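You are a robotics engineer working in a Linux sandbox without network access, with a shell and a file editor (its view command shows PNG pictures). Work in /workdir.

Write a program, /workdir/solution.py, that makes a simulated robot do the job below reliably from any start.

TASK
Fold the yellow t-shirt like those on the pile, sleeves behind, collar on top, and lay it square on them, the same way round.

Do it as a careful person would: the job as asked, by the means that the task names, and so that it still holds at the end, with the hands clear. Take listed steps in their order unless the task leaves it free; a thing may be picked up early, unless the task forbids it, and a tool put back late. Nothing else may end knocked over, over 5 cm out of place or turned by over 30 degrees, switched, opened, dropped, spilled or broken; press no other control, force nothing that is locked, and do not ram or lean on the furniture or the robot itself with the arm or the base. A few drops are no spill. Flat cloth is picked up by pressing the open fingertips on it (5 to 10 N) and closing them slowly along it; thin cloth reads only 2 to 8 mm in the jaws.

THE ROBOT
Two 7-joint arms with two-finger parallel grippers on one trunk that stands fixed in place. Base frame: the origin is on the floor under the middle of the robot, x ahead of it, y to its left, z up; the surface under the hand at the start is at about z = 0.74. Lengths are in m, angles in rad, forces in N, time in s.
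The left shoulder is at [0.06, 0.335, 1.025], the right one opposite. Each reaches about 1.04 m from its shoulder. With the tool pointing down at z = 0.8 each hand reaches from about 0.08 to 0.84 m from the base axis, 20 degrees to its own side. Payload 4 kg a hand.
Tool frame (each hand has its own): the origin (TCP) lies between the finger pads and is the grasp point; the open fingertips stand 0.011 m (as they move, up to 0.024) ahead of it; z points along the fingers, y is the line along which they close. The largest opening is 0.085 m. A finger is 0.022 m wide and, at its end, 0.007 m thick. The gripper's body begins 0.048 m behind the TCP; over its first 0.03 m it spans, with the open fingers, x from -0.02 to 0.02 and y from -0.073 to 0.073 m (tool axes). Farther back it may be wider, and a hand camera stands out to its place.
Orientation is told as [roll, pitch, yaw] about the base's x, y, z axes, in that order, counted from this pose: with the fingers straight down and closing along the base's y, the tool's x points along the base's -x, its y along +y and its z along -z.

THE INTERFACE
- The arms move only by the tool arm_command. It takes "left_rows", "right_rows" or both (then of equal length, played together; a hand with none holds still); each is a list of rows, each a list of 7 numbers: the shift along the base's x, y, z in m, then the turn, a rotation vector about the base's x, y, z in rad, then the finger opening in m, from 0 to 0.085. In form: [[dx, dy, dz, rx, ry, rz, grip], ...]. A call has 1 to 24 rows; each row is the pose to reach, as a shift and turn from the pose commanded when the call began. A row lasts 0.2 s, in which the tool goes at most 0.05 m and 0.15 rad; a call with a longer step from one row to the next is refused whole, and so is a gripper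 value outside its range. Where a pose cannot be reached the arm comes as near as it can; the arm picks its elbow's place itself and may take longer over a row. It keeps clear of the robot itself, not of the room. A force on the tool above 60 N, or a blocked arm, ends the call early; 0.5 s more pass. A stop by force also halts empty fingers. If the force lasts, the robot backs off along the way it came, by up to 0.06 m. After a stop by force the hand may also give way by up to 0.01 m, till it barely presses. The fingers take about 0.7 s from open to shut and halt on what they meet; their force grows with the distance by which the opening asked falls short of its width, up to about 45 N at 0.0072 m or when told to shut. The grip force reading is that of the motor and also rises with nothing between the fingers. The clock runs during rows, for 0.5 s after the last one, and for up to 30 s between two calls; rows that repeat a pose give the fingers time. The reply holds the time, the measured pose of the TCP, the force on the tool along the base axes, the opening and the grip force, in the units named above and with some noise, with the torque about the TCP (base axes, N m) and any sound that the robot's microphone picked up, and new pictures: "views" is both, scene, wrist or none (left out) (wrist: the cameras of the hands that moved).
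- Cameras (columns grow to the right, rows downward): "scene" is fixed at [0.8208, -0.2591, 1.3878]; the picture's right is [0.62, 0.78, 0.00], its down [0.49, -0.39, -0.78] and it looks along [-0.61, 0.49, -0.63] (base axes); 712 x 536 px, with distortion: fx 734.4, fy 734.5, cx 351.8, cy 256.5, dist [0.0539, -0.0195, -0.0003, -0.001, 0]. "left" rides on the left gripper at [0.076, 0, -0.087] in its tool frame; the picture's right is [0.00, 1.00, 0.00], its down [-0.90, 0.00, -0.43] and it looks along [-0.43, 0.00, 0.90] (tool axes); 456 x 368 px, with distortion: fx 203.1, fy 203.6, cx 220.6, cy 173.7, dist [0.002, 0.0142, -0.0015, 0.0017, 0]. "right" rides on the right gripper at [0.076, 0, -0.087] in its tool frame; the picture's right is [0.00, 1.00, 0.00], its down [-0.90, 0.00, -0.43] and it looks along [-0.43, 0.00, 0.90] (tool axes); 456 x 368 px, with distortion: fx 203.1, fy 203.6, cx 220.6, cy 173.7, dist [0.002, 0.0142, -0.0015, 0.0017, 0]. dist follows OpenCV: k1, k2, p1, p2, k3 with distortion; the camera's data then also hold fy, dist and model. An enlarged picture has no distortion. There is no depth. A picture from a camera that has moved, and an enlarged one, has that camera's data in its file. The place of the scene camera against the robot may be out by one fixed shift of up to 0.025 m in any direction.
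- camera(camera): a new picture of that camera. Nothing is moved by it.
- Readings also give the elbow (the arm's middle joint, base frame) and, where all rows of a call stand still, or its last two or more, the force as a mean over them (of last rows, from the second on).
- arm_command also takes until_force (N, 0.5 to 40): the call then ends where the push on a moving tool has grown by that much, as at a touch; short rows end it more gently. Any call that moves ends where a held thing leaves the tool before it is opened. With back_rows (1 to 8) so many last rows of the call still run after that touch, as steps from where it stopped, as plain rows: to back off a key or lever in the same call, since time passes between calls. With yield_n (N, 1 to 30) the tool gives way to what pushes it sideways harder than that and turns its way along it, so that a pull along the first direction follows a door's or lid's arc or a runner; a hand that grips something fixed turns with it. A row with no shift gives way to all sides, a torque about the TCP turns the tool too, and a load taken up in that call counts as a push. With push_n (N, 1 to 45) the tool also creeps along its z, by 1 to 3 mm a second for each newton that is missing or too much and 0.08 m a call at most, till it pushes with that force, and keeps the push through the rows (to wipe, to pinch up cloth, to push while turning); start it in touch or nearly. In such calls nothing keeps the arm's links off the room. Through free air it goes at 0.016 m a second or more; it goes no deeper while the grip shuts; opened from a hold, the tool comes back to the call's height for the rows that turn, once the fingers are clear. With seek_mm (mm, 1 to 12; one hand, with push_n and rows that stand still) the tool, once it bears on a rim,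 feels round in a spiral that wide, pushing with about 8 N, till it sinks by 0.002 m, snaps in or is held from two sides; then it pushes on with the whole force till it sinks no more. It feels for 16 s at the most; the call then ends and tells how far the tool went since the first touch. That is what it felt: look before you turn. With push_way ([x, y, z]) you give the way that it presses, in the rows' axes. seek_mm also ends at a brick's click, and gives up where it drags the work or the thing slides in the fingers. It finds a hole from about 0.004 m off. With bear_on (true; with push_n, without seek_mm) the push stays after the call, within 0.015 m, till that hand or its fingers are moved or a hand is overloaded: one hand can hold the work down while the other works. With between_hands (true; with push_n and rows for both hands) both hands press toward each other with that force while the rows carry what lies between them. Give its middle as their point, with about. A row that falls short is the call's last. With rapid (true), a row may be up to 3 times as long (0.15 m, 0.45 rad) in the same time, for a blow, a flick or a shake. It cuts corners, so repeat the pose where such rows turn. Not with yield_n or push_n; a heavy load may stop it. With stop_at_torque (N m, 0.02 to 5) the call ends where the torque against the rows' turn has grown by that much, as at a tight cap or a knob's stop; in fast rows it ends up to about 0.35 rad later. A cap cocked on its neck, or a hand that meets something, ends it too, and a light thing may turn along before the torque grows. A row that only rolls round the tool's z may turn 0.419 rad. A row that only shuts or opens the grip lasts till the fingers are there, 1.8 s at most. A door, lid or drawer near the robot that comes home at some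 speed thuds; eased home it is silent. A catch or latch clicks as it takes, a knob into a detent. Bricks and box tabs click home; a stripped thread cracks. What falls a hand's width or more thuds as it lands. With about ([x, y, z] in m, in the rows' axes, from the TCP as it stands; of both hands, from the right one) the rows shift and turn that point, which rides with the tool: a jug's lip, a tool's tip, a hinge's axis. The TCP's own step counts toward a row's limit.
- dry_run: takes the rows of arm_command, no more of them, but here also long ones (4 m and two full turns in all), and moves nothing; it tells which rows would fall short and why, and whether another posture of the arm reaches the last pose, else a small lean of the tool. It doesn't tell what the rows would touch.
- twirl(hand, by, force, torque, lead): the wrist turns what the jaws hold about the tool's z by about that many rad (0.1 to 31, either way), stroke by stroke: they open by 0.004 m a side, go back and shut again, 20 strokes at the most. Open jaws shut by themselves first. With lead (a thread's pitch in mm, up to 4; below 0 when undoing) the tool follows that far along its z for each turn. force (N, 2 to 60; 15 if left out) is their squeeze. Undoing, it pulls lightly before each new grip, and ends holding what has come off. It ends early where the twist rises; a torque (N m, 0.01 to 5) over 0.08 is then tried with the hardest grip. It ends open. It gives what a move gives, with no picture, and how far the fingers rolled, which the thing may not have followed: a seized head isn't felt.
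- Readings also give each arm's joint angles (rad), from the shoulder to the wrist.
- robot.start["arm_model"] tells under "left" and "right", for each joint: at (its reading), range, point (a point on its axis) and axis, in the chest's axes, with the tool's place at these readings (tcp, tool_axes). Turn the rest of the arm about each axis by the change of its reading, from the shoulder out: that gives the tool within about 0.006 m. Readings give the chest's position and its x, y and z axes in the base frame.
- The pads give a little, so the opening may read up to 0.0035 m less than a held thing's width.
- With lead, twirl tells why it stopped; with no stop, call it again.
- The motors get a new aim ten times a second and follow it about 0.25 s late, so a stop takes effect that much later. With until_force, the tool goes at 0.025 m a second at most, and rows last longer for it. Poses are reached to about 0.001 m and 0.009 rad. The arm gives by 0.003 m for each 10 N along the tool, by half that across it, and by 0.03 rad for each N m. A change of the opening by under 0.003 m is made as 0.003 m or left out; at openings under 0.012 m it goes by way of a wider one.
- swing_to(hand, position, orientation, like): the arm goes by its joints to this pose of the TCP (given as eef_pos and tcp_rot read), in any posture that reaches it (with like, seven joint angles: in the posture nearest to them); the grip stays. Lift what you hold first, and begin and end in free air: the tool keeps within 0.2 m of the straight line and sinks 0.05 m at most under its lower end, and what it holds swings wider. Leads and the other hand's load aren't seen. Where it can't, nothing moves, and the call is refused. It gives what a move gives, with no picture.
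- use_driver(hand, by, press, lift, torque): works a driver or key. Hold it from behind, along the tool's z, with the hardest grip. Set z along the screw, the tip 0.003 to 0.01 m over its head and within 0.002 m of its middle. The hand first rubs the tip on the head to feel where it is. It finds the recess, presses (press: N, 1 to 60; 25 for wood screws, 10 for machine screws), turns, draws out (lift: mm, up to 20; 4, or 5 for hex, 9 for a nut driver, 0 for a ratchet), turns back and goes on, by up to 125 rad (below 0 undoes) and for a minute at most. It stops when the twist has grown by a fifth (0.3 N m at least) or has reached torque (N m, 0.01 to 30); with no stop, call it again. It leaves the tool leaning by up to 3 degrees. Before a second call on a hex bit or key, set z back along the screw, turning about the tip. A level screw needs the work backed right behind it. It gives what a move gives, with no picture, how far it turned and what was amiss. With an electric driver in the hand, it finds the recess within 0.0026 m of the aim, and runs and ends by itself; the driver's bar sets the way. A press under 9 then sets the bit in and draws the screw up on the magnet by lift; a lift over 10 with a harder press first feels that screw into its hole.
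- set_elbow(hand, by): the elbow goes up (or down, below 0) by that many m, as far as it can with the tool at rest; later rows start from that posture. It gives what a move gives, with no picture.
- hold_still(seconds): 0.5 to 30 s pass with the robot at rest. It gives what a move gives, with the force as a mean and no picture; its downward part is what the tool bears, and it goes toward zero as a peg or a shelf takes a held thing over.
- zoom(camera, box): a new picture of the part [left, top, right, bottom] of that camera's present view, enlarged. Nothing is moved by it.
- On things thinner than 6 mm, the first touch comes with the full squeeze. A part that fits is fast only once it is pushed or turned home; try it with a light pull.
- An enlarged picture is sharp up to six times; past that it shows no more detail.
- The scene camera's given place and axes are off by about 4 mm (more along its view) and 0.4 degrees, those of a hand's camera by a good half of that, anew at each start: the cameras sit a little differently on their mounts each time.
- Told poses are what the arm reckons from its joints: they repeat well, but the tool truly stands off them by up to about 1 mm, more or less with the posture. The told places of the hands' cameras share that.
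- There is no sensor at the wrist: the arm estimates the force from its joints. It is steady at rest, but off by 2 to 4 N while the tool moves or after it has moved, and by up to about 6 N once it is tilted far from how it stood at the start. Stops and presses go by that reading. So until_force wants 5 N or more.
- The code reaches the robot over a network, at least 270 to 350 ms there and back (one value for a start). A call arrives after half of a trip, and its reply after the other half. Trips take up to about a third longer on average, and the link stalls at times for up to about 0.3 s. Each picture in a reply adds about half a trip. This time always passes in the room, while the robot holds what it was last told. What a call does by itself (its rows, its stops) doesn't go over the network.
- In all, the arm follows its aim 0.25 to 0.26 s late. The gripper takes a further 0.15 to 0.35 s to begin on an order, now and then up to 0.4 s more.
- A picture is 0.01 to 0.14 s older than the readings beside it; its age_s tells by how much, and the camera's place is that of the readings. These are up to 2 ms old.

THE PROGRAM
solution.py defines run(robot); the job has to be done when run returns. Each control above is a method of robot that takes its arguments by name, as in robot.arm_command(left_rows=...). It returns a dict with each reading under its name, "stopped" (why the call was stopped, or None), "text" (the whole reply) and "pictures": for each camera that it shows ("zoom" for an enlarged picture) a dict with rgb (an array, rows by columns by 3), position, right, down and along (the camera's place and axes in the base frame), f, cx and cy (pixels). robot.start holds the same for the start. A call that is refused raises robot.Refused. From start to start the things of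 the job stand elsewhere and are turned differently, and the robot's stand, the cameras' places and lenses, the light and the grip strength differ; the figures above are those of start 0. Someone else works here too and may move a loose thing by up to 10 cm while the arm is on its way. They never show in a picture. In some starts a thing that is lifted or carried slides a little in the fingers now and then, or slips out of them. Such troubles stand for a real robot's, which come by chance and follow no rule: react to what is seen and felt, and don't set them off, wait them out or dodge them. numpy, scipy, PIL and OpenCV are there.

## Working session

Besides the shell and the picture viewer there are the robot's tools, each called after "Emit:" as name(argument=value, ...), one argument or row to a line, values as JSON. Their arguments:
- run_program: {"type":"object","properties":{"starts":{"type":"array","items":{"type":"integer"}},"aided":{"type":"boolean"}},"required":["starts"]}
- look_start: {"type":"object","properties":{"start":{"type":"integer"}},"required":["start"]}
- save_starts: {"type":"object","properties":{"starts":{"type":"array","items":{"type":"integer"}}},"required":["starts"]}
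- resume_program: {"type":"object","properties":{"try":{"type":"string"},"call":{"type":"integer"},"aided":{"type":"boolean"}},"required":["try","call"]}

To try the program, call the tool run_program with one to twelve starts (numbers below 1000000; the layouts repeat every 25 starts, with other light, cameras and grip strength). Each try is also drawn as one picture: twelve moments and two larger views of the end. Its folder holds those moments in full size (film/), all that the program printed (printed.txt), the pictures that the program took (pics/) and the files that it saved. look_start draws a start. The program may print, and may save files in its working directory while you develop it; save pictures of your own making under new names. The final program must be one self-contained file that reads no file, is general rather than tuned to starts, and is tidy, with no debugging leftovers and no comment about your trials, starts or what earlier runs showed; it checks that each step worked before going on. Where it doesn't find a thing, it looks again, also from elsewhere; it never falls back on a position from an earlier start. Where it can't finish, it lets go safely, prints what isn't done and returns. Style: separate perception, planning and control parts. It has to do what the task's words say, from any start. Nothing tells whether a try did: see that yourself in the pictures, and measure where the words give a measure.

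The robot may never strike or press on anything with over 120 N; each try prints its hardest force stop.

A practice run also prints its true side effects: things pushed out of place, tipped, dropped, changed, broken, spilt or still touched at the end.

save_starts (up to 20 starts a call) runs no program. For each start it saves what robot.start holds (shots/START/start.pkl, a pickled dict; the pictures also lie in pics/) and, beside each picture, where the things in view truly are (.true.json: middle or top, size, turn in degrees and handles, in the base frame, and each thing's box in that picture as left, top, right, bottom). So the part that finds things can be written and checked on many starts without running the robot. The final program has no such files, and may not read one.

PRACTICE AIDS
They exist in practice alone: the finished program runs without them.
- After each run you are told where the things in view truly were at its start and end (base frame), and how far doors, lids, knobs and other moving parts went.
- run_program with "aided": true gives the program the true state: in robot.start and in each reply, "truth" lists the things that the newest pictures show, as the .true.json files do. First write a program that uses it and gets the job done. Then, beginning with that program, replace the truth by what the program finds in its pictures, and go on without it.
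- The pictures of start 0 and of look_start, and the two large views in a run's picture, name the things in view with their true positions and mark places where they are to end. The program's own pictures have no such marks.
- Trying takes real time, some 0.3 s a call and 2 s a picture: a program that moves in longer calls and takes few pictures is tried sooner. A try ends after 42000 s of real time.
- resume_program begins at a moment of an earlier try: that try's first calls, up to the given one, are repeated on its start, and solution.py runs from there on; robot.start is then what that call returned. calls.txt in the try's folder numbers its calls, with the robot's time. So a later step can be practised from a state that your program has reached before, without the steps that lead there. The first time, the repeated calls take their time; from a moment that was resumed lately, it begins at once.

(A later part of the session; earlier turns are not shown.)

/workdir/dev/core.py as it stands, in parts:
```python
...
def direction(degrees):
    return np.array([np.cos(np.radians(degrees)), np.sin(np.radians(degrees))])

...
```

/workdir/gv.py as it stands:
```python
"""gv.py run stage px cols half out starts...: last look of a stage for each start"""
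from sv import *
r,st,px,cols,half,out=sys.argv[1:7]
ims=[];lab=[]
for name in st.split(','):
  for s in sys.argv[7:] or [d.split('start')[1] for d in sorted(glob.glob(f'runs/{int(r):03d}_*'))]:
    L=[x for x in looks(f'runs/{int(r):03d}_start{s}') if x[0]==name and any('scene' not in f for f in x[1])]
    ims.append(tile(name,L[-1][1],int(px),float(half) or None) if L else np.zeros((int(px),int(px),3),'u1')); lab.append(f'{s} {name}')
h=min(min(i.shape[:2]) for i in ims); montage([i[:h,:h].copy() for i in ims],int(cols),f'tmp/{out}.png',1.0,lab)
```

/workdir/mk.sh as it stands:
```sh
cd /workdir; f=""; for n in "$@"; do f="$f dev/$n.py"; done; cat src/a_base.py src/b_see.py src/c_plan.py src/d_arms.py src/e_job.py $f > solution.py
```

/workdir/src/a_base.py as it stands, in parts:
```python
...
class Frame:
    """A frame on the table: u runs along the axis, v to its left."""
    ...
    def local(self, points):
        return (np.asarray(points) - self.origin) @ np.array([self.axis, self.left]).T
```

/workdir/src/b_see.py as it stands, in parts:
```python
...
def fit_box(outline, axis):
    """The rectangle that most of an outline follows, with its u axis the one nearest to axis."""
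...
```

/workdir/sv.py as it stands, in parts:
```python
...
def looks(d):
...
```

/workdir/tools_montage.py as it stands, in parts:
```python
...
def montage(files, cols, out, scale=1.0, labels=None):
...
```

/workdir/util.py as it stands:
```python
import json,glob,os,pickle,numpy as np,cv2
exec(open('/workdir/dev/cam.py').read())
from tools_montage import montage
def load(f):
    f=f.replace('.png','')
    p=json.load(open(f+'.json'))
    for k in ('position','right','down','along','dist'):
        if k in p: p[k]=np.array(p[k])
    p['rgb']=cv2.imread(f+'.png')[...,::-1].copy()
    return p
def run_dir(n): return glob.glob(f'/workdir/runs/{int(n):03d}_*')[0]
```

Emit:
run_program(
  starts=[0,1,2,3,4,5,6,7],
  aided=true,
)

```text
start 0: the program ran to its end; ended at 46 s after 32 calls; force stops 0; side effects: none; picture: runs/026_start0/film.png
truly, at the start (base frame, m): yellow t-shirt middle [0.563, 0.125, 0.775], its own corners (two of the hem, then the upper outer ends) [[0.49, 0.157, 0.742], [0.569, 0.148, 0.742], [0.546, 0.025, 0.741], [0.532, 0.213, 0.743]], the middle of its top edge [0.633, 0.045, 0.742], 18% lying open; folded yellow t-shirt middle [0.506, -0.404, 0.771], turned -67.0 degrees; folded yellow t-shirt middle [0.514, -0.395, 0.75], turned -69.0 degrees
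truly, at the end (base frame, m): yellow t-shirt middle [0.563, 0.125, 0.775], its own corners (two of the hem, then the upper outer ends) [[0.49, 0.157, 0.742], [0.569, 0.148, 0.742], [0.546, 0.025, 0.741], [0.532, 0.213, 0.743]], the middle of its top edge [0.633, 0.045, 0.742], 18% lying open; folded yellow t-shirt middle [0.506, -0.404, 0.771], turned -67.0 degrees; folded yellow t-shirt middle [0.514, -0.395, 0.75], turned -69.0 degrees
H -30 Y -0.1 table unfold ('.', 'every row is in reach')
-0.42 .. .. .. .. .. ..    
-0.46 .. .. .. ..          
-0.50 .. .. ..             
-0.54 ..                   
-0.58                      
-0.62

start 1: the program ran to its end; ended at 49 s after 38 calls; force stops 0; side effects: none; picture: runs/026_start1/film.png
truly, at the start (base frame, m): yellow t-shirt middle [0.523, -0.071, 0.775], its own corners (two of the hem, then the upper outer ends) [[0.444, -0.078, 0.742], [0.517, -0.047, 0.742], [0.556, -0.166, 0.741], [0.453, -0.009, 0.743]], the middle of its top edge [0.624, -0.107, 0.742], 18% lying open
truly, at the end (base frame, m): yellow t-shirt middle [0.523, -0.071, 0.775], its own corners (two of the hem, then the upper outer ends) [[0.444, -0.078, 0.742], [0.517, -0.047, 0.742], [0.556, -0.166, 0.741], [0.453, -0.009, 0.743]], the middle of its top edge [0.624, -0.107, 0.742], 18% lying open
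H -20 Y 0 table unfold ('.', 'every row is in reach')
-0.42 .. .. .. .. .. ..    
-0.46 .. .. .. .. ..       
-0.50 .. .. .. ..          
-0.54 .. ..                
-0.58                      
-0.62

start 2: the program ran to its end; ended at 56 s after 48 calls; force stops 0; side effects: none; picture: runs/026_start2/film.png
truly, at the start (base frame, m): yellow t-shirt middle [0.474, -0.135, 0.775], its own corners (two of the hem, then the upper outer ends) [[0.395, -0.122, 0.742], [0.474, -0.11, 0.742], [0.482, -0.235, 0.741], [0.422, -0.057, 0.743]], the middle of its top edge [0.562, -0.195, 0.742], 18% lying open; folded yellow t-shirt middle [0.426, -0.615, 0.771], turned -103.0 degrees; folded yellow t-shirt middle [0.436, -0.617, 0.75], turned -106.0 degrees
truly, at the end (base frame, m): yellow t-shirt middle [0.474, -0.135, 0.775], its own corners (two of the hem, then the upper outer ends) [[0.395, -0.122, 0.742], [0.474, -0.11, 0.742], [0.482, -0.235, 0.741], [0.422, -0.057, 0.743]], the middle of its top edge [0.562, -0.195, 0.742], 18% lying open
H -10 Y -0.19 table unfold ('.', 'every row is in reach')
-0.42 .. .. .. .. .. .. .. 
-0.46 .. .. .. .. .. ..    
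-0.50 .. .. .. .. ..       
-0.54 .. .. ..             
-0.58 ..                   
-0.62

start 3: the program ran to its end; ended at 69 s after 60 calls; force stops 0; side effects: none; picture: runs/026_start3/film.png
truly, at the start (base frame, m): yellow t-shirt middle [0.527, -0.245, 0.775], its own corners (two of the hem, then the upper outer ends) [[0.449, -0.266, 0.742], [0.516, -0.224, 0.742], [0.575, -0.334, 0.741], [0.447, -0.196, 0.743]], the middle of its top edge [0.631, -0.264, 0.742], 18% lying open
truly, at the end (base frame, m): yellow t-shirt middle [0.527, -0.245, 0.775], its own corners (two of the hem, then the upper outer ends) [[0.449, -0.266, 0.742], [0.516, -0.224, 0.742], [0.575, -0.334, 0.741], [0.447, -0.196, 0.743]], the middle of its top edge [0.631, -0.264, 0.742], 18% lying open
H 0 Y 0.1 table unfold ('.', 'every row is in reach')
-0.42 .. .. .. .. .. .. .. 
-0.46 .. .. .. .. .. .. .. 
-0.50 .. .. .. .. .. ..    
-0.54 .. .. .. ..          
-0.58 .. .. ..             
-0.62 ..

start 4: the program ran to its end; ended at 71 s after 64 calls; force stops 0; side effects: none; picture: runs/026_start4/film.png
truly, at the start (base frame, m): yellow t-shirt middle [0.604, 0.136, 0.775], its own corners (two of the hem, then the upper outer ends) [[0.526, 0.153, 0.742], [0.604, 0.16, 0.742], [0.606, 0.035, 0.741], [0.555, 0.216, 0.743]], the middle of its top edge [0.688, 0.071, 0.742], 18% lying open
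truly, at the end (base frame, m): yellow t-shirt middle [0.604, 0.136, 0.775], its own corners (two of the hem, then the upper outer ends) [[0.526, 0.153, 0.742], [0.604, 0.16, 0.742], [0.606, 0.035, 0.741], [0.555, 0.216, 0.743]], the middle of its top edge [0.688, 0.071, 0.742], 18% lying open
H 10 Y 0.25 table unfold ('.', 'every row is in reach')
-0.42 .. .. .. .. .. .. .. 
-0.46 .. .. .. .. .. .. .. 
-0.50 .. .. .. .. .. ..    
-0.54 .. .. .. .. ..       
-0.58 .M .. .. ..          
-0.62    .?

start 5: the program ran to its end; ended at 65 s after 58 calls; force stops 0; side effects: none; picture: runs/026_start5/film.png
truly, at the start (base frame, m): yellow t-shirt middle [0.567, 0.45, 0.775], its own corners (two of the hem, then the upper outer ends) [[0.488, 0.458, 0.742], [0.565, 0.474, 0.742], [0.581, 0.35, 0.741], [0.51, 0.524, 0.743]], the middle of its top edge [0.659, 0.395, 0.742], 18% lying open; folded yellow t-shirt middle [0.679, -0.139, 0.771], turned -95.0 degrees; folded yellow t-shirt middle [0.688, -0.141, 0.75], turned -98.0 degrees
truly, at the end (base frame, m): yellow t-shirt middle [0.567, 0.45, 0.775], its own corners (two of the hem, then the upper outer ends) [[0.488, 0.458, 0.742], [0.565, 0.474, 0.742], [0.581, 0.35, 0.741], [0.51, 0.524, 0.743]], the middle of its top edge [0.659, 0.395, 0.742], 18% lying open; folded yellow t-shirt middle [0.679, -0.139, 0.771], turned -95.0 degrees; folded yellow t-shirt middle [0.688, -0.141, 0.75], turned -98.0 degrees
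H 20 Y 0 table unfold ('.', 'every row is in reach')
-0.42    .. .. .. .. .. .. 
-0.46    .. .. .. .. .. .. 
-0.50    .. .. .. .. .. .. 
-0.54    M. .. .. .. ..    
-0.58       .. .. ..       
-0.62       M?

start 6: the program ran to its end; ended at 55 s after 46 calls; force stops 0; side effects: none; picture: runs/026_start6/film.png
truly, at the start (base frame, m): yellow t-shirt middle [0.621, -0.036, 0.775], its own corners (two of the hem, then the upper outer ends) [[0.55, 0.001, 0.742], [0.628, -0.013, 0.742], [0.597, -0.134, 0.741], [0.595, 0.054, 0.743]], the middle of its top edge [0.686, -0.12, 0.742], 18% lying open
truly, at the end (base frame, m): yellow t-shirt middle [0.621, -0.036, 0.775], its own corners (two of the hem, then the upper outer ends) [[0.55, 0.001, 0.742], [0.628, -0.013, 0.742], [0.597, -0.134, 0.741], [0.595, 0.054, 0.743]], the middle of its top edge [0.686, -0.12, 0.742], 18% lying open
H 29 Y -0.14 table unfold ('.', 'every row is in reach')
-0.42       .. .. .. .. .. 
-0.46       .. .. .. .. .. 
-0.50       .. .. .. .. .. 
-0.54          .. .. .. .. 
-0.58          M. ..       
-0.62

start 7: the program ran to its end; ended at 38 s after 28 calls; force stops 0; side effects: none; picture: runs/026_start7/film.png
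truly, at the start (base frame, m): yellow t-shirt middle [0.398, -0.117, 0.775], its own corners (two of the hem, then the upper outer ends) [[0.327, -0.08, 0.742], [0.405, -0.094, 0.742], [0.373, -0.215, 0.741], [0.373, -0.026, 0.743]], the middle of its top edge [0.462, -0.202, 0.742], 18% lying open; folded yellow t-shirt middle [0.536, -0.659, 0.771], turned -76.0 degrees
truly, at the end (base frame, m): yellow t-shirt middle [0.398, -0.117, 0.775], its own corners (two of the hem, then the upper outer ends) [[0.327, -0.08, 0.742], [0.405, -0.094, 0.742], [0.373, -0.215, 0.741], [0.373, -0.026, 0.743]], the middle of its top edge [0.462, -0.202, 0.742], 18% lying open
H 40 Y -0.05 table unfold ('.', 'every row is in reach')
-0.42             .. .. .. 
-0.46             M. .. .. 
-0.50             M. .. .. 
-0.54             M. .. .. 
-0.58                      
-0.62
```

```bash
cd /workdir; sh mk.sh ids var rec; python mock.py 13 | cut -c1-200
```

```text
fl -0.002 0.003; fl -0.000 0.002; packet 0.228 0.208 0.979 0.002 3.0 [0.043, -0.002]; laid [-0.001, 0.001] 0.0 0.004; packet 0.232 0.213 0.968 0.002 3.0 [0.042, 0.0]; laid [0.0, -0.0] 0.0 0.002; packe
```

Emit:
run_program(
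  starts=[901,902,907,912,913,916,918,919,904,917,905,922],
  aided=true,
)

```text
start 901: the program ran to its end; ended at 406 s after 172 calls; force stops 0; side effects: tee pile was pushed out of place; picture: runs/027_start901/film.png
truly, at the start (base frame, m): yellow t-shirt middle [0.523, -0.071, 0.775], its own corners (two of the hem, then the upper outer ends) [[0.444, -0.078, 0.742], [0.517, -0.047, 0.742], [0.556, -0.166, 0.741], [0.453, -0.009, 0.743]], the middle of its top edge [0.624, -0.107, 0.742], 18% lying open; folded yellow t-shirt middle [0.516, -0.701, 0.771], turned -86.0 degrees; folded yellow t-shirt middle [0.527, -0.694, 0.75], turned -89.0 degrees
truly, at the end (base frame, m): yellow t-shirt middle [0.768, -0.137, 0.755], its own corners (two of the hem, then the upper outer ends) [[0.797, -0.107, 0.758], [0.821, 0.129, 0.748], [0.642, -0.124, 0.741], [0.849, -0.176, 0.749]], the middle of its top edge [0.805, -0.239, 0.742], 34% lying open
fl 0.001 0.008; fl -0.012 0.000; packet 0.229 0.208 0.933 0.006 1.551 [0.05, -0.008]; laid [0.004, 0.012] -2.0 0.02; packet 0.225 0.218 0.917 0.008 1.119 [0.066, -0.007]; Attempt 1 failed: None.
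Attempt 2 failed: the shirt does not lie flat.

start 902: the program ran to its end; ended at 365 s after 153 calls; force stops 0; side effects: tee pile was pushed out of place; picture: runs/027_start902/film.png
truly, at the start (base frame, m): yellow t-shirt middle [0.474, -0.135, 0.775], its own corners (two of the hem, then the upper outer ends) [[0.395, -0.122, 0.742], [0.474, -0.11, 0.742], [0.482, -0.235, 0.741], [0.422, -0.057, 0.743]], the middle of its top edge [0.562, -0.195, 0.742], 18% lying open; folded yellow t-shirt middle [0.426, -0.615, 0.771], turned -103.0 degrees; folded yellow t-shirt middle [0.436, -0.617, 0.75], turned -106.0 degrees
truly, at the end (base frame, m): yellow t-shirt middle [0.457, -0.05, 0.753], its own corners (two of the hem, then the upper outer ends) [[0.657, 0.015, 0.753], [0.637, -0.107, 0.741], [0.423, -0.16, 0.763], [0.401, 0.033, 0.745]], the middle of its top edge [0.312, -0.043, 0.766], 46% lying open
fl -0.006 0.002; fl -0.010 0.006; packet 0.235 0.219 0.936 0.003 2.477 [0.051, 0.006]; laid [0.005, -0.0] 3.0 0.017; packet 0.23 0.223 0.884 0.009 2.104 [0.062, 0.018]; Attempt 1 failed: None.
Attempt 2 failed: the shirt does not lie flat.

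start 907: the program ran to its end; ended at 476 s after 206 calls; force stops 0; side effects: none; picture: runs/027_start907/film.png
truly, at the start (base frame, m): yellow t-shirt middle [0.398, -0.117, 0.775], its own corners (two of the hem, then the upper outer ends) [[0.327, -0.08, 0.742], [0.405, -0.094, 0.742], [0.373, -0.215, 0.741], [0.373, -0.026, 0.743]], the middle of its top edge [0.462, -0.202, 0.742], 18% lying open; folded yellow t-shirt middle [0.536, -0.659, 0.771], turned -76.0 degrees; folded yellow t-shirt middle [0.546, -0.646, 0.75], turned -78.0 degrees
truly, at the end (base frame, m): yellow t-shirt middle [0.42, -0.087, 0.747], its own corners (two of the hem, then the upper outer ends) [[0.671, 0.074, 0.756], [0.659, -0.264, 0.742], [0.276, -0.226, 0.746], [0.331, 0.103, 0.741]], the middle of its top edge [0.334, -0.093, 0.742], 76% lying open; folded yellow t-shirt middle [0.522, -0.648, 0.771], turned -79.0 degrees
fl -0.006 0.001; fl -0.017 0.000; packet 0.227 0.197 0.897 0.013 2.447 [0.056, -0.008]; laid [0.005, -0.01] 1.0 0.03; packet 0.229 0.222 0.874 0.01 1.919 [0.06, 0.003]; Attempt 1 failed: None.
Not done: the shirt is not spread out, as the tries are used up.

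start 912: the program ran to its end; ended at 376 s after 166 calls; force stops 0; side effects: tee pile was pushed out of place; picture: runs/027_start912/film.png
truly, at the start (base frame, m): yellow t-shirt middle [0.608, -0.041, 0.775], its own corners (two of the hem, then the upper outer ends) [[0.529, -0.025, 0.742], [0.608, -0.017, 0.742], [0.611, -0.142, 0.741], [0.558, 0.039, 0.743]], the middle of its top edge [0.693, -0.105, 0.742], 18% lying open
truly, at the end (base frame, m): yellow t-shirt middle [0.528, 0.025, 0.757], its own corners (two of the hem, then the upper outer ends) [[0.446, 0.033, 0.759], [0.707, 0.116, 0.749], [0.541, -0.02, 0.779], [0.525, 0.1, 0.753]], the middle of its top edge [0.475, -0.012, 0.757], 33% lying open
fl -0.001 0.015; fl -0.006 0.003; packet 0.226 0.224 0.906 0.011 2.18 [0.052, -0.011]; laid [0.003, 0.004] 0.0 0.021; packet 0.232 0.231 0.897 0.008 2.315 [0.068, -0.003]; Attempt 1 failed: None.
empty right; Attempt 2 failed: the shirt does not lie flat.

start 913: the program ran to its end; ended at 366 s after 162 calls; force stops 0; side effects: none; picture: runs/027_start913/film.png
truly, at the start (base frame, m): yellow t-shirt middle [0.473, -0.043, 0.775], its own corners (two of the hem, then the upper outer ends) [[0.393, -0.048, 0.742], [0.467, -0.019, 0.742], [0.503, -0.139, 0.741], [0.404, 0.021, 0.743]], the middle of its top edge [0.572, -0.082, 0.742], 18% lying open
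truly, at the end (base frame, m): yellow t-shirt middle [0.512, -0.763, 0.794], its own corners (two of the hem, then the upper outer ends) [[0.584, -0.656, 0.789], [0.614, -0.767, 0.789], [0.509, -0.854, 0.79], [0.462, -0.688, 0.792]], the middle of its top edge [0.625, -0.71, 0.783], 28% lying open
fl -0.008 0.002; fl -0.006 -0.001; packet 0.224 0.2 0.929 0.009 2.479 [0.066, 0.004]; laid [-0.0, -0.012] 5.0 0.032; packet 0.234 0.217 0.896 0.008 2.262 [0.065, -0.019]; laid [-0.001, 0.0] 1.0 0.013; packet 0.234 0.218 0.901 0.007 2.147 [0.065, -0.018];

start 916: the program ran to its end; ended at 374 s after 165 calls; force stops 0; side effects: none; picture: runs/027_start916/film.png
truly, at the start (base frame, m): yellow t-shirt middle [0.562, -0.183, 0.775], its own corners (two of the hem, then the upper outer ends) [[0.482, -0.187, 0.742], [0.556, -0.159, 0.742], [0.59, -0.28, 0.741], [0.494, -0.118, 0.743]], the middle of its top edge [0.66, -0.223, 0.742], 18% lying open
truly, at the end (base frame, m): yellow t-shirt middle [0.653, -0.655, 0.795], its own corners (two of the hem, then the upper outer ends) [[0.768, -0.659, 0.789], [0.728, -0.737, 0.788], [0.618, -0.711, 0.803], [0.679, -0.605, 0.791]], the middle of its top edge [0.76, -0.705, 0.782], 27% lying open
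fl -0.002 0.008; fl -0.018 -0.003; packet 0.228 0.206 0.921 0.008 2.076 [0.055, -0.012]; laid [0.006, 0.01] 1.0 0.022; packet 0.235 0.216 0.859 0.011 2.6 [0.069, 0.0]; laid [0.0, 0.0] 0.0 0.014; packet 0.234 0.213 0.875 0.009 2.525 [0.066, 0.002];

start 918: the program ran to its end; ended at 316 s after 150 calls; force stops 0; side effects: none; picture: runs/027_start918/film.png
truly, at the start (base frame, m): yellow t-shirt middle [0.621, -0.224, 0.775], its own corners (two of the hem, then the upper outer ends) [[0.541, -0.227, 0.742], [0.616, -0.2, 0.742], [0.648, -0.321, 0.741], [0.554, -0.158, 0.743]], the middle of its top edge [0.719, -0.266, 0.742], 18% lying open; folded yellow t-shirt middle [0.622, -0.69, 0.771], turned -62.0 degrees; folded yellow t-shirt middle [0.629, -0.681, 0.75], turned -65.0 degrees
truly, at the end (base frame, m): yellow t-shirt middle [0.598, -0.701, 0.794], its own corners (two of the hem, then the upper outer ends) [[0.703, -0.618, 0.793], [0.722, -0.71, 0.791], [0.6, -0.774, 0.799], [0.554, -0.675, 0.79]], the middle of its top edge [0.712, -0.67, 0.789], 28% lying open
fl 0.002 0.019; fl -0.007 0.001; packet 0.23 0.214 0.936 0.004 2.468 [0.047, -0.01]; laid [-0.004, -0.011] -2.0 0.023; packet 0.228 0.224 0.879 0.008 1.895 [0.06, -0.02]; laid [-0.0, 0.0] 0.0 0.014; packet 0.229 0.223 0.882 0.008 1.713 [0.059, -0.019];

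start 919: the program ran to its end; ended at 361 s after 170 calls; force stops 0; side effects: none; picture: runs/027_start919/film.png
truly, at the start (base frame, m): yellow t-shirt middle [0.544, -0.084, 0.775], its own corners (two of the hem, then the upper outer ends) [[0.464, -0.08, 0.742], [0.541, -0.06, 0.742], [0.562, -0.184, 0.741], [0.483, -0.013, 0.743]], the middle of its top edge [0.638, -0.135, 0.742], 18% lying open
truly, at the end (base frame, m): yellow t-shirt middle [0.544, -0.68, 0.794], its own corners (two of the hem, then the upper outer ends) [[0.627, -0.586, 0.786], [0.657, -0.674, 0.787], [0.582, -0.751, 0.79], [0.516, -0.601, 0.795]], the middle of its top edge [0.65, -0.637, 0.781], 28% lying open
fl -0.001 0.003; fl -0.001 0.007; packet 0.23 0.216 0.929 0.007 2.588 [0.066, -0.001]; laid [0.007, 0.003] -3.0 0.025; packet 0.235 0.222 0.896 0.011 1.955 [0.065, 0.002]; laid [0.0, 0.0] 0.0 0.015; packet 0.235 0.221 0.899 0.011 2.121 [0.064, 0.002];

start 904: the program ran to its end; ended at 390 s after 191 calls; force stops 0; side effects: none; picture: runs/027_start904/film.png
truly, at the start (base frame, m): yellow t-shirt middle [0.603, 0.136, 0.775], its own corners (two of the hem, then the upper outer ends) [[0.526, 0.153, 0.742], [0.604, 0.16, 0.742], [0.606, 0.035, 0.741], [0.555, 0.216, 0.743]], the middle of its top edge [0.688, 0.072, 0.742], 18% lying open; folded yellow t-shirt middle [0.676, -0.452, 0.771], turned -116.0 degrees; folded yellow t-shirt middle [0.686, -0.447, 0.75], turned -119.0 degrees
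truly, at the end (base frame, m): yellow t-shirt middle [0.626, -0.002, 0.744], its own corners (two of the hem, then the upper outer ends) [[0.883, 0.16, 0.753], [0.882, -0.164, 0.742], [0.494, -0.208, 0.752], [0.498, 0.228, 0.743]], the middle of its top edge [0.409, -0.009, 0.742], 93% lying open
fl -0.006 0.003; fl -0.006 -0.003; packet 0.224 0.204 0.929 0.007 2.402 [0.063, -0.0]; laid [-0.008, -0.004] 2.0 0.019; packet 0.235 0.222 0.881 0.009 1.929 [0.069, 0.005]; Attempt 1 failed: None.
flat again 386.6

start 917: the program ran to its end; ended at 180 s after 80 calls; force stops 0; side effects: none; picture: runs/027_start917/film.png
truly, at the start (base frame, m): yellow t-shirt middle [0.479, 0.072, 0.775], its own corners (two of the hem, then the upper outer ends) [[0.406, 0.104, 0.742], [0.484, 0.095, 0.742], [0.46, -0.028, 0.741], [0.447, 0.16, 0.743]], the middle of its top edge [0.548, -0.009, 0.742], 18% lying open
truly, at the end (base frame, m): yellow t-shirt middle [0.572, 0.015, 0.749], its own corners (two of the hem, then the upper outer ends) [[0.826, 0.05, 0.761], [0.794, -0.084, 0.752], [0.456, -0.055, 0.759], [0.467, 0.087, 0.766]], the middle of its top edge [0.362, -0.014, 0.742], 48% lying open
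fl -0.000 0.017; fl -0.040 -0.001; Attempt 1 failed: the right side is not folded straight.

start 905: the program ran to its end; ended at 301 s after 143 calls; force stops 0; side effects: none; picture: runs/027_start905/film.png
truly, at the start (base frame, m): yellow t-shirt middle [0.567, 0.45, 0.775], its own corners (two of the hem, then the upper outer ends) [[0.488, 0.458, 0.742], [0.565, 0.474, 0.742], [0.581, 0.35, 0.741], [0.51, 0.524, 0.743]], the middle of its top edge [0.659, 0.395, 0.742], 18% lying open; folded yellow t-shirt middle [0.679, -0.139, 0.771], turned -95.0 degrees; folded yellow t-shirt middle [0.688, -0.141, 0.75], turned -98.0 degrees
truly, at the end (base frame, m): yellow t-shirt middle [0.597, 0.264, 0.753], its own corners (two of the hem, then the upper outer ends) [[0.824, 0.324, 0.746], [0.78, 0.22, 0.742], [0.604, 0.163, 0.742], [0.606, 0.371, 0.757]], the middle of its top edge [0.466, 0.248, 0.763], 48% lying open
fl -0.008 0.001; fl -0.002 0.013; packet 0.229 0.204 0.913 0.007 2.548 [0.055, -0.009]; laid [-0.002, 0.001] 0.0 0.01; packet 0.234 0.217 0.905 0.007 1.781 [0.067, -0.004]; Attempt 1 failed: None.
Attempt 2 failed: the shirt does not lie flat.

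start 922: the program ran to its end; ended at 402 s after 185 calls; force stops 0; side effects: tee pile was pushed out of place; picture: runs/027_start922/film.png
truly, at the start (base frame, m): yellow t-shirt middle [0.598, -0.093, 0.775], its own corners (two of the hem, then the upper outer ends) [[0.518, -0.085, 0.742], [0.596, -0.069, 0.742], [0.61, -0.193, 0.741], [0.541, -0.018, 0.743]], the middle of its top edge [0.688, -0.149, 0.742], 18% lying open; folded yellow t-shirt middle [0.644, -0.559, 0.771], turned -84.0 degrees; folded yellow t-shirt middle [0.656, -0.55, 0.75], turned -87.0 degrees
truly, at the end (base frame, m): yellow t-shirt middle [0.582, 0.003, 0.744], its own corners (two of the hem, then the upper outer ends) [[0.842, 0.157, 0.742], [0.83, -0.159, 0.742], [0.467, -0.206, 0.741], [0.452, 0.256, 0.749]], the middle of its top edge [0.368, 0.001, 0.742], 94% lying open
fl -0.008 0.001; fl -0.010 -0.002; packet 0.228 0.206 0.955 0.002 1.745 [0.049, -0.007]; laid [0.007, 0.012] 0.0 0.02; packet 0.232 0.216 0.89 0.008 2.541 [0.068, 0.004]; Attempt 1 failed: None.
flat again 398.0
```

```bash
cd /workdir; python gv.py 27 laid 330 4 0.16 a; python gv.py 27 folded 330 4 0.16 b; python ca.py 27
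```

```text
027:901 | l turn  -63 tilt  48 bite 58 in  14 F  7.0> 9.1 o 7.7>7.7 back  32  | r turn   64 tilt  45 bite 58 in  21 F  5.8> 8.7 o 7.7>5.5 back -24 
027:902 | l turn  -46 tilt  48 bite 68 in  23 F  5.8>11.2 o 5.9>5.3 back -28  | r turn   71 tilt  45 bite 68 in  19 F  7.0>11.5 o 7.3>6.9 back  32 
027:904 | l turn  -34 tilt  48 bite 68 in  23 F  7.7>10.3 o 8.5>8.0 back   3  | r turn   58 tilt  45 bite 68 in  10 F  6.9> 9.9 o 8.0>7.5 back  22 
027:905 | l turn  -38 tilt  48 bite 58 in   9 F  9.1>12.4 o 7.4>7.4 back  16  | r turn   49 tilt  57 bite 58 in  14 F  5.2> 5.8 o 6.2>6.2 back   7 
027:907 | l turn  -71 tilt  48 bite 58 in  23 F 10.3>13.6 o 7.0>6.6 back  26  | r turn   69 tilt  45 bite 58 in  13 F 12.2>18.0 o 7.4>7.0 back -10 
027:912 | l turn  -46 tilt  48 bite 68 in  25 F 11.2>13.9 o 6.7>6.5 back   8  | r turn   62 tilt  45 bite 68 in  22 F 10.6>14.3 o 8.5>7.5 back -12 
027:913 | l turn  -73 tilt  48 bite 58 in  22 F  5.8> 9.3 o 7.2>6.3 back  10  | r turn   67 tilt  45 bite 58 in  24 F  9.1>11.4 o 6.0>4.8 back  -6 
027:916 | l turn  -35 tilt  48 bite 68 in  21 F  6.2>11.3 o 9.2>9.2 back  25  | r turn   70 tilt  45 bite 68 in  25 F 11.4>17.0 o 8.1>6.7 back -26 
027:918 | l turn  -70 tilt  48 bite 58 in  28 F 11.2>12.8 o 4.4>4.4 back  12  | r turn   70 tilt  45 bite 58 in  21 F 10.7>14.8 o 5.4>5.1 back -16 
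027:919 | l turn  -72 tilt  48 bite 68 in  24 F 10.1>14.0 o 10.4>8.8 back  29  | r turn   68 tilt  45 bite 68 in  32 F  8.7>14.8 o 7.7>6.8 back -24 
027:922 | l turn  -52 tilt  48 bite 68 in  28 F  6.3>11.0 o 8.3>8.0 back   9  | r turn   70 tilt  45 bite 68 in  23 F  8.9>14.4 o 8.0>7.0 back -19 
```

View /workdir/tmp/a.png

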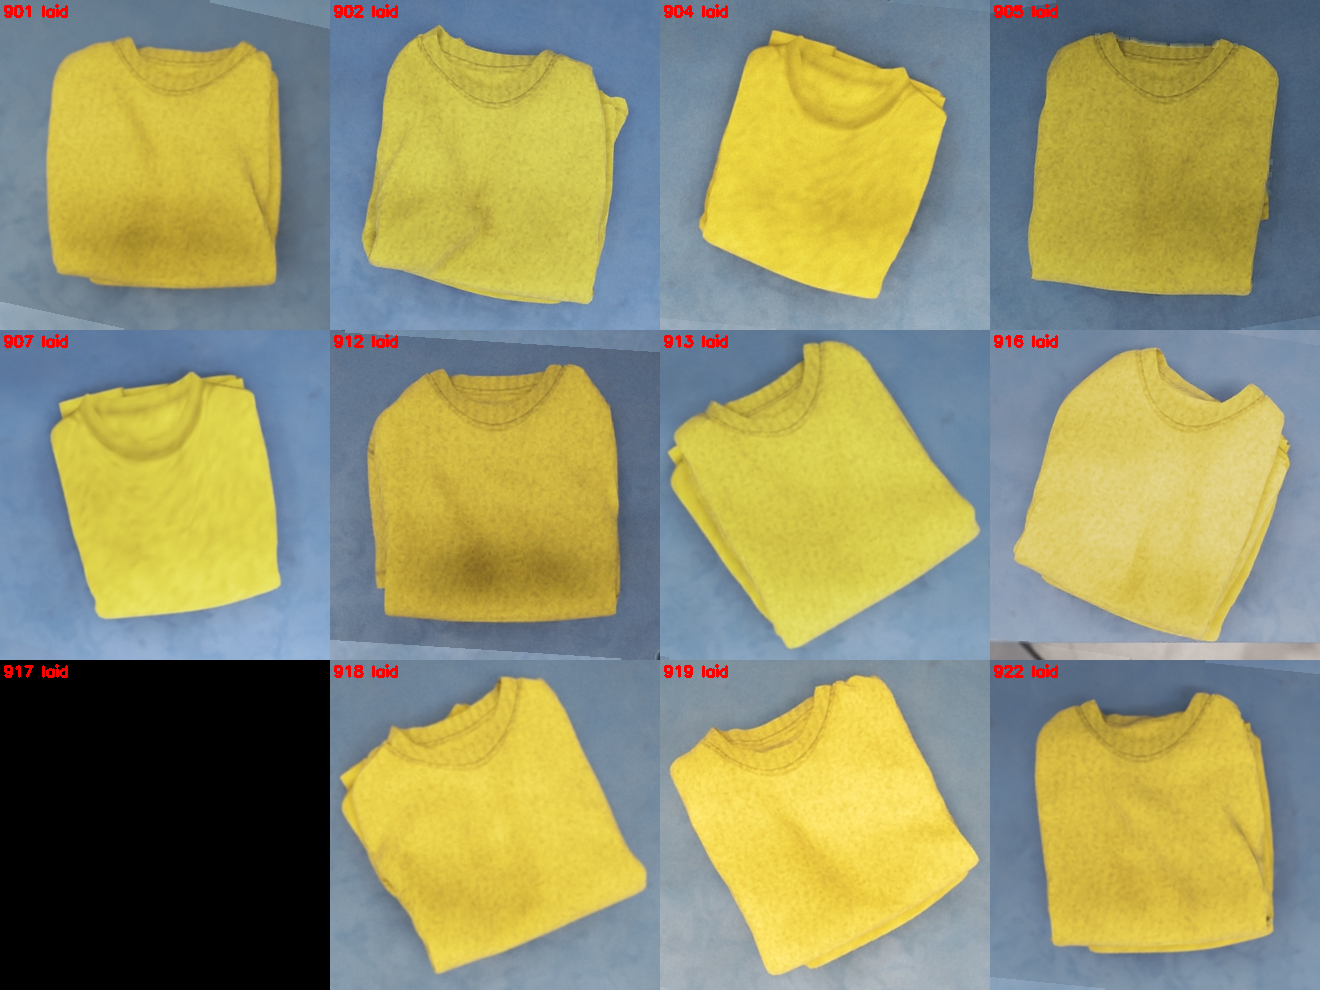

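View /workdir/tmp/b.png

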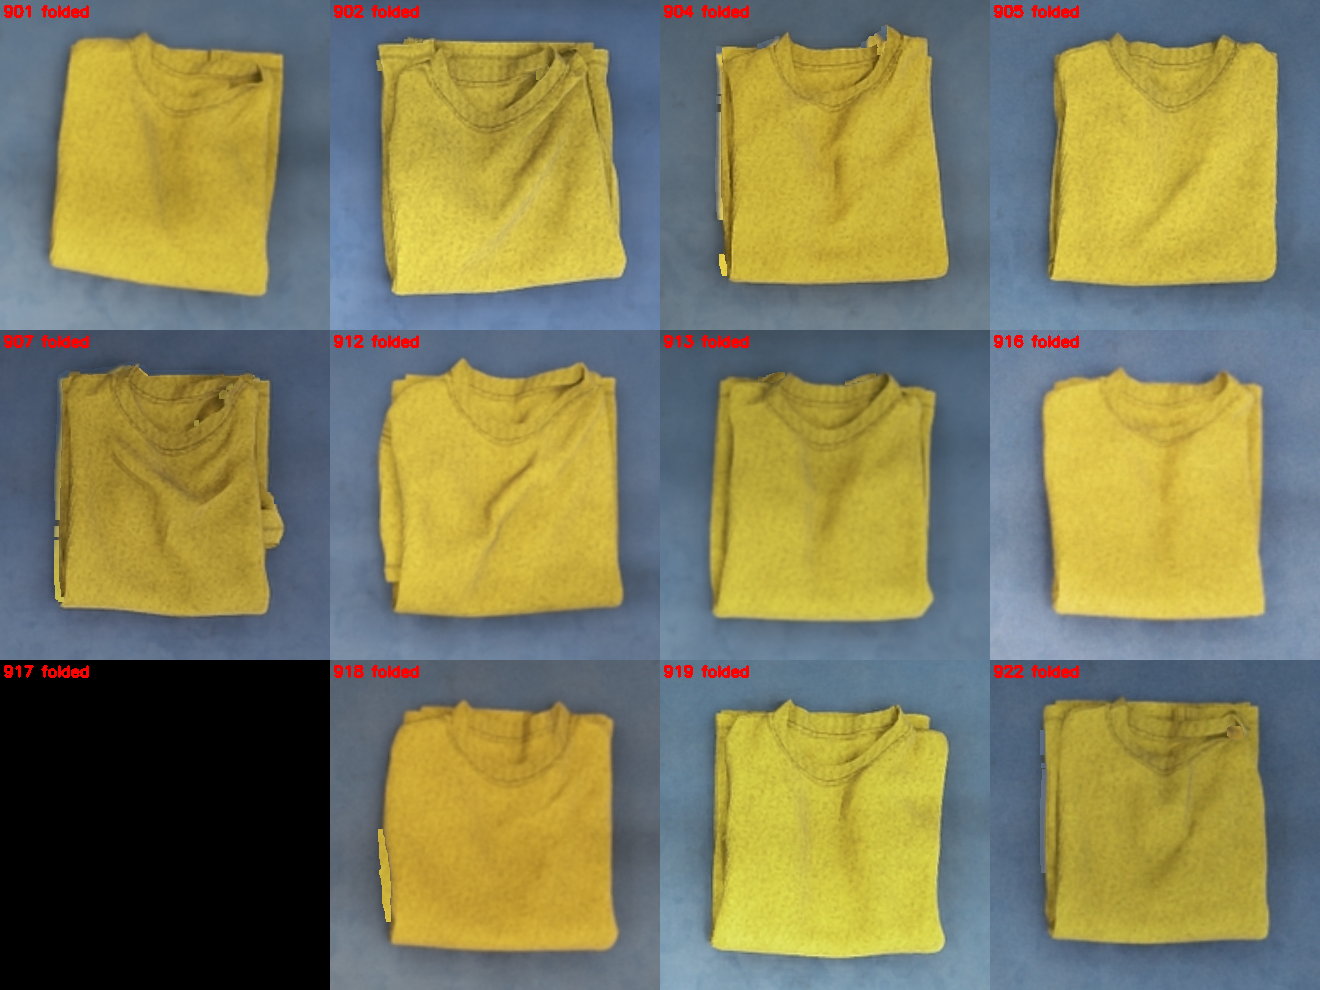

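```bash
cd /workdir; cat > lt.py <<'E'
"""laid shirt against the pile, from the truth"""
import glob,pickle,sys,re,numpy as np,solution as S
for r in sys.argv[1:]:
  for d in sorted(glob.glob(f'runs/{int(r):03d}_*')):
    calls=pickle.load(open(d+'/calls.pkl','rb')); P=None; done=set()
    for c in calls:
        if c[0]!='camera': continue
        T=c[2].get('truth') or []
        ps=[t for t in T if t['name'].startswith('folded')]
        if ps and c[4]=='pile': P=max(ps,key=lambda t:t['centre'][2])
        s=[t for t in T if t['name']=='yellow t-shirt']
        if c[4]=='laid' and s and P and c[4] not in done:
            done.add(c[4]); s=s[0]
            F=S.Frame(P['centre'][:2],S.direction(P['yaw']+90))
            L=lambda p:(F.local(np.array(p)[...,:2])*1000).round().astype(int).tolist()
            C=sorted(L(s['corners']),key=lambda p:np.arctan2(p[1],p[0]))
            print(d[-3:],'h%3.0f'%F.heading,'z%.3f'%P['centre'][2],'mid',L(s['centre']),'corners',C,'neck',L(s['neck']),'own',L(s['own_corners']),'top %.0f'%(1000*(s['top_z']-.781)),'open',s['lies_open'])
E
python lt.py 27; python sv.py 27 'opened,spread' 901 902 907 912 905 904 922 --px 220 --cols 7 --half 0.3; python - <<'E'
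import glob,re
for d in sorted(glob.glob('/workdir/runs/027_*')):
    t=open(d+'/log.txt').read()
    out=[];st='';op=''
    for l in t.split('\n'):
        if l.startswith('## stage'): st=l.split()[2]
        m=re.search(r'open([\d.]+)',l)
        if l.startswith('   T') and m: op=m[1]
        if l.startswith('## shirt'):
            p=l.split()[2:]
            out.append(f"{st[:2]}({op}"+(f" f{p[0][2:]} h{float(p[1]):.0f} L{p[2][2:]} W{p[3][2:]} {p[5][0]})" if len(p)>5 else ')'))
        if l.startswith('## flanks'): out.append('|')
    print(d[-3:],' '.join(out)[:450],re.findall(r'\[(\d+)s ([\d.]+)\]',t)[-1])
E
```

```text
901 h  3 z0.771 mid [-3, 10] corners [[-112, -84], [101, -91], [113, 98], [-92, 116]] neck [115, -15] own [[107, 27], [100, -45], [-33, -58], [-8, 68]] top 47 open 0.27
902 h-12 z0.771 mid [-6, 2] corners [[-102, -111], [96, -109], [102, 102], [-105, 93]] neck [115, 22] own [[124, 70], [104, -69], [-20, -22], [-76, 65]] top 58 open 0.28
904 h-23 z0.771 mid [-19, -2] corners [[-126, -95], [94, -86], [85, 112], [-112, 101]] neck [109, 5] own [[96, 63], [73, -21], [-54, -46], [-26, 69]] top 55 open 0.28
905 h -5 z0.771 mid [-10, -1] corners [[-116, -100], [100, -106], [103, 97], [-117, 103]] neck [116, -4] own [[94, 32], [98, -50], [-32, -104], [-5, 58]] top 42 open 0.29
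907 h 16 z0.771 mid [-2, -7] corners [[-109, -89], [103, -111], [114, 91], [-103, 102]] neck [116, -15] own [[111, 38], [99, -108], [-45, -132], [9, 49]] top 45 open 0.29
912 h  3 z0.771 mid [-6, 0] corners [[-112, -103], [113, -86], [83, 107], [-102, 111]] neck [120, -7] own [[110, 45], [91, -61], [-13, -65], [-63, 112]] top 44 open 0.3
913 h 32 z0.771 mid [-13, -20] corners [[-116, -126], [106, -105], [114, 74], [-113, 87]] neck [112, -21] own [[100, 43], [77, -68], [-56, -101], [-23, 69]] top 38 open 0.28
916 h-19 z0.771 mid [1, 11] corners [[-108, -77], [118, -80], [122, 84], [-94, 111]] neck [115, -6] own [[111, 40], [94, -47], [-19, -53], [10, 67]] top 49 open 0.27
918 h 30 z0.771 mid [-14, -15] corners [[-128, -111], [92, -123], [104, 69], [-101, 99]] neck [102, -33] own [[114, 20], [96, -72], [-42, -83], [-45, 26]] top 45 open 0.28
919 h 32 z0.771 mid [7, 4] corners [[-97, -101], [102, -113], [126, 100], [-87, 123]] neck [120, -8] own [[125, 48], [110, -44], [7, -77], [18, 87]] top 45 open 0.28
922 h  7 z0.771 mid [4, 12] corners [[-100, -84], [96, -87], [114, 105], [-93, 119]] neck [116, 4] own [[126, 63], [108, -31], [-30, -37], [-2, 14]] top 50 open 0.26
901 op(0.61 f015 h45 L434 W245 F) sp(0.91 f008 h-1 L485 W342 T) | | op(0.32 f046 h101 L255 W266 F) sp(0.34) ('8518', '403.3')
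902 op(0.61 f016 h-27 L354 W347 F) sp(0.91 f017 h2 L487 W345 T) | | op(0.46) ('7824', '362.8')
904 op(0.62 f016 h45 L446 W251 F) sp(0.91 f016 h-1 L486 W348 T) | | op(0.53) op(0.69 f006 h4 L436 W34 F) sp(0.93 f015 h1 L485 W348 T) ('7941', '386.6')
905 op(0.6 f014 h-20 L347 W347 F) sp(0.93 f014 h-3 L488 W333 T) | | op(0.48) ('7112', '299.4')
907 op(0.61 f021 h-28 L362 W346 F) sp(0.92 f022 h1 L481 W34 T) | | op(0.49 f042 h-47 L315 W408 F) sp(0.84 f017 h95 L468 W31 F) sp(0.89 f037 h-65 L441 W386 F) ('9435', '475.8')
912 op(0.62 f018 h39 L432 W267 F) sp(0.91 f011 h-0 L484 W346 T) | | op(0.33) ('8221', '373.6')
913 op(0.62 f012 h46 L448 W239 F) sp(0.91 f012 h-1 L485 W336 T) | | ('6575', '365.7')
916 op(0.61 f016 h44 L444 W249 F) sp(0.92 f015 h1 L484 W344 T) | | ('7083', '373.4')
917 op(0.63 f022 h39 L435 W272 F) sp(0.9 f02 h1 L486 W334 T) | | ('3764', '178.0')
918 op(0.61 f012 h43 L442 W243 F) sp(0.93 f016 h-1 L479 W346 T) | | ('6127', '316.0')
919 op(0.61 f013 h46 L45 W244 F) sp(0.93 f015 h1 L487 W344 F) sp(0.92 f018 h2 L487 W347 T) | | ('7246', '361.3')
922 op(0.6 f014 h45 L442 W236 F) sp(0.93 f011 h1 L483 W34 T) | | op(0.52) op(0.75 f009 h14 L461 W342 F) sp(0.94 f018 h-0 L478 W342 T) ('8560', '398.0')
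```

View /workdir/tmp/a.png

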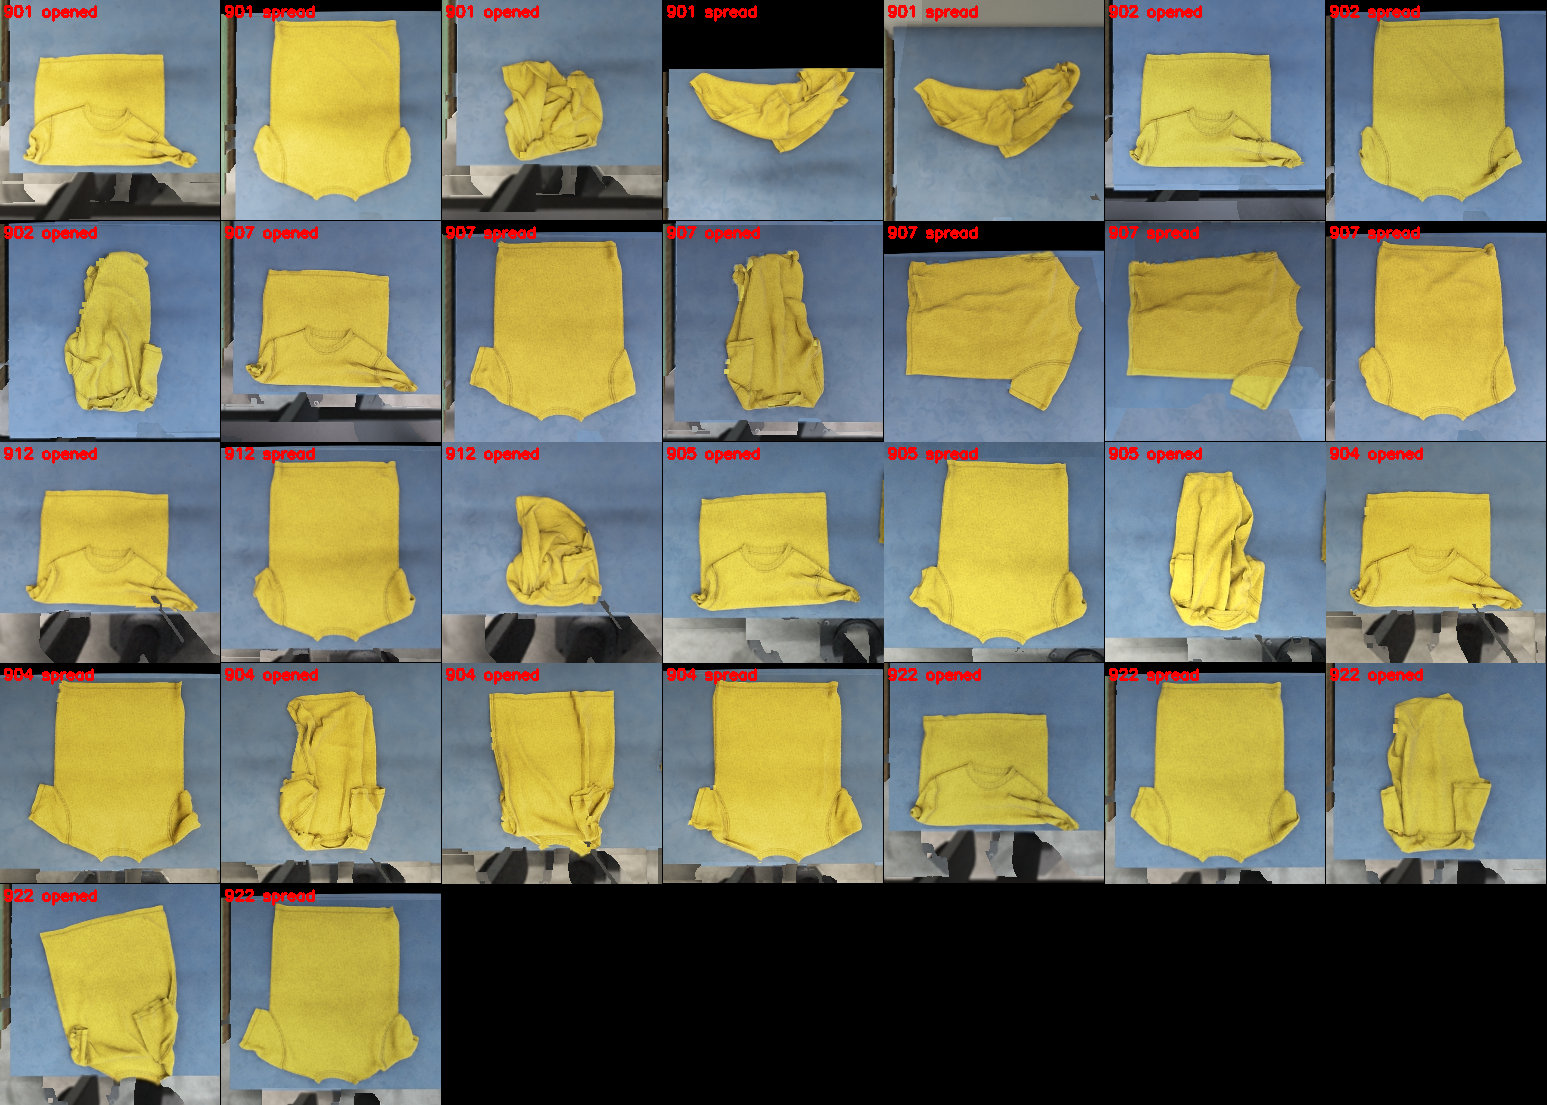

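```bash
cd /workdir; cat > lp.py <<'E'
"""hands against packet and pile"""
import glob,pickle,sys,re,ast,numpy as np,solution as S
from scipy.spatial.transform import Rotation as R
def tips(st,h):
    A=R.from_euler('xyz',st[h+'_tcp_rot']).as_matrix()@np.diag([-1.,1,-1]); return np.array(st[h+'_eef_pos'])+.02*A[:,2],A
for r in sys.argv[1:]:
  for d in sorted(glob.glob(f'runs/{int(r):03d}_*')):
    calls=pickle.load(open(d+'/calls.pkl','rb')); P=None
    k=[i for i,c in enumerate(calls) if c[4]=='lifted' and c[0]=='arm_command']
    if not k: continue
    for c in calls[:k[0]]:
        ps=[t for t in c[2].get('truth') or [] if t['name'].startswith('folded')]
        if ps and c[0]=='camera': P=max(ps,key=lambda t:t['centre'][2])
        s=[t for t in c[2].get('truth') or [] if t['name']=='yellow t-shirt']
        if s and c[4]=='folded' and c[0]=='camera': T=s[0]
        if s and c[4]=='lifted': H=s[0]
    F=S.Frame(P['centre'][:2],S.direction(P['yaw']+90))
    C=np.array(T['corners'])[:,:2]; box=S.fit_box(np.vstack([np.linspace(a,b,50) for a,b in zip(C,np.roll(C,-1,0))]),(1,0)); G=box.frame
    j=max(i for i in range(k[0]) if calls[i][0]=='arm_command' and len(calls[i][1]['left_rows'])==1)
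    m=lambda x:np.round(np.array(x)*1000).astype(int).tolist()
    line=d[-3:]+' h%3.0f pk%3.0f'%(F.heading,G.heading)+' mid'+str(m(G.local(T['centre'][:2])))
    line+=' pinch '+str([m(G.local(tips(calls[j][2],h)[0][:2])) for h in S.HANDS])
    hm=np.mean([tips(calls[k[0]-1][2],h)[0] for h in S.HANDS],0)
    line+=' hang'+str(m(np.array(H['centre'])-hm))
    last=[i for i in k if calls[i][2]['left_opening']<.015][-1]
    line+=' down '+str([m(F.local(tips(calls[last][2],h)[0][:2])) for h in S.HANDS])
    E=next(s for c in calls[last:] if c[4]=='laid' for s in c[2].get('truth') or [] if s['name']=='yellow t-shirt')
    print(line,'end',m(F.local(E['centre'][:2])),'rows',[len(calls[i][1]['left_rows']) for i in k])
E
python lp.py 27; python - <<'E'
from sv import *
ims=[];lab=[]
for d in sorted(glob.glob('runs/027_*')):
    for st,fs in looks(d):
        if st=='lifted':
            for f in fs:
                if 'scene' in f or 'right' in f:
                    im=cv2.imread(f); ims.append(cv2.resize(im,(330,255))); lab.append(d[-3:])
montage(ims,4,'tmp/a.png',1.0,lab)
E
```

```text
Traceback (most recent call last):
  File "/workdir/lp.py", line 19, in <module>
    j=max(i for i in range(k[0]) if calls[i][0]=='arm_command' and len(calls[i][1]['left_rows'])==1)
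  File "/workdir/lp.py", line 19, in <genexpr>
    j=max(i for i in range(k[0]) if calls[i][0]=='arm_command' and len(calls[i][1]['left_rows'])==1)
                                                                       ~~~~~~~~~~~^^^^^^^^^^^^^
KeyError: 'left_rows'
```

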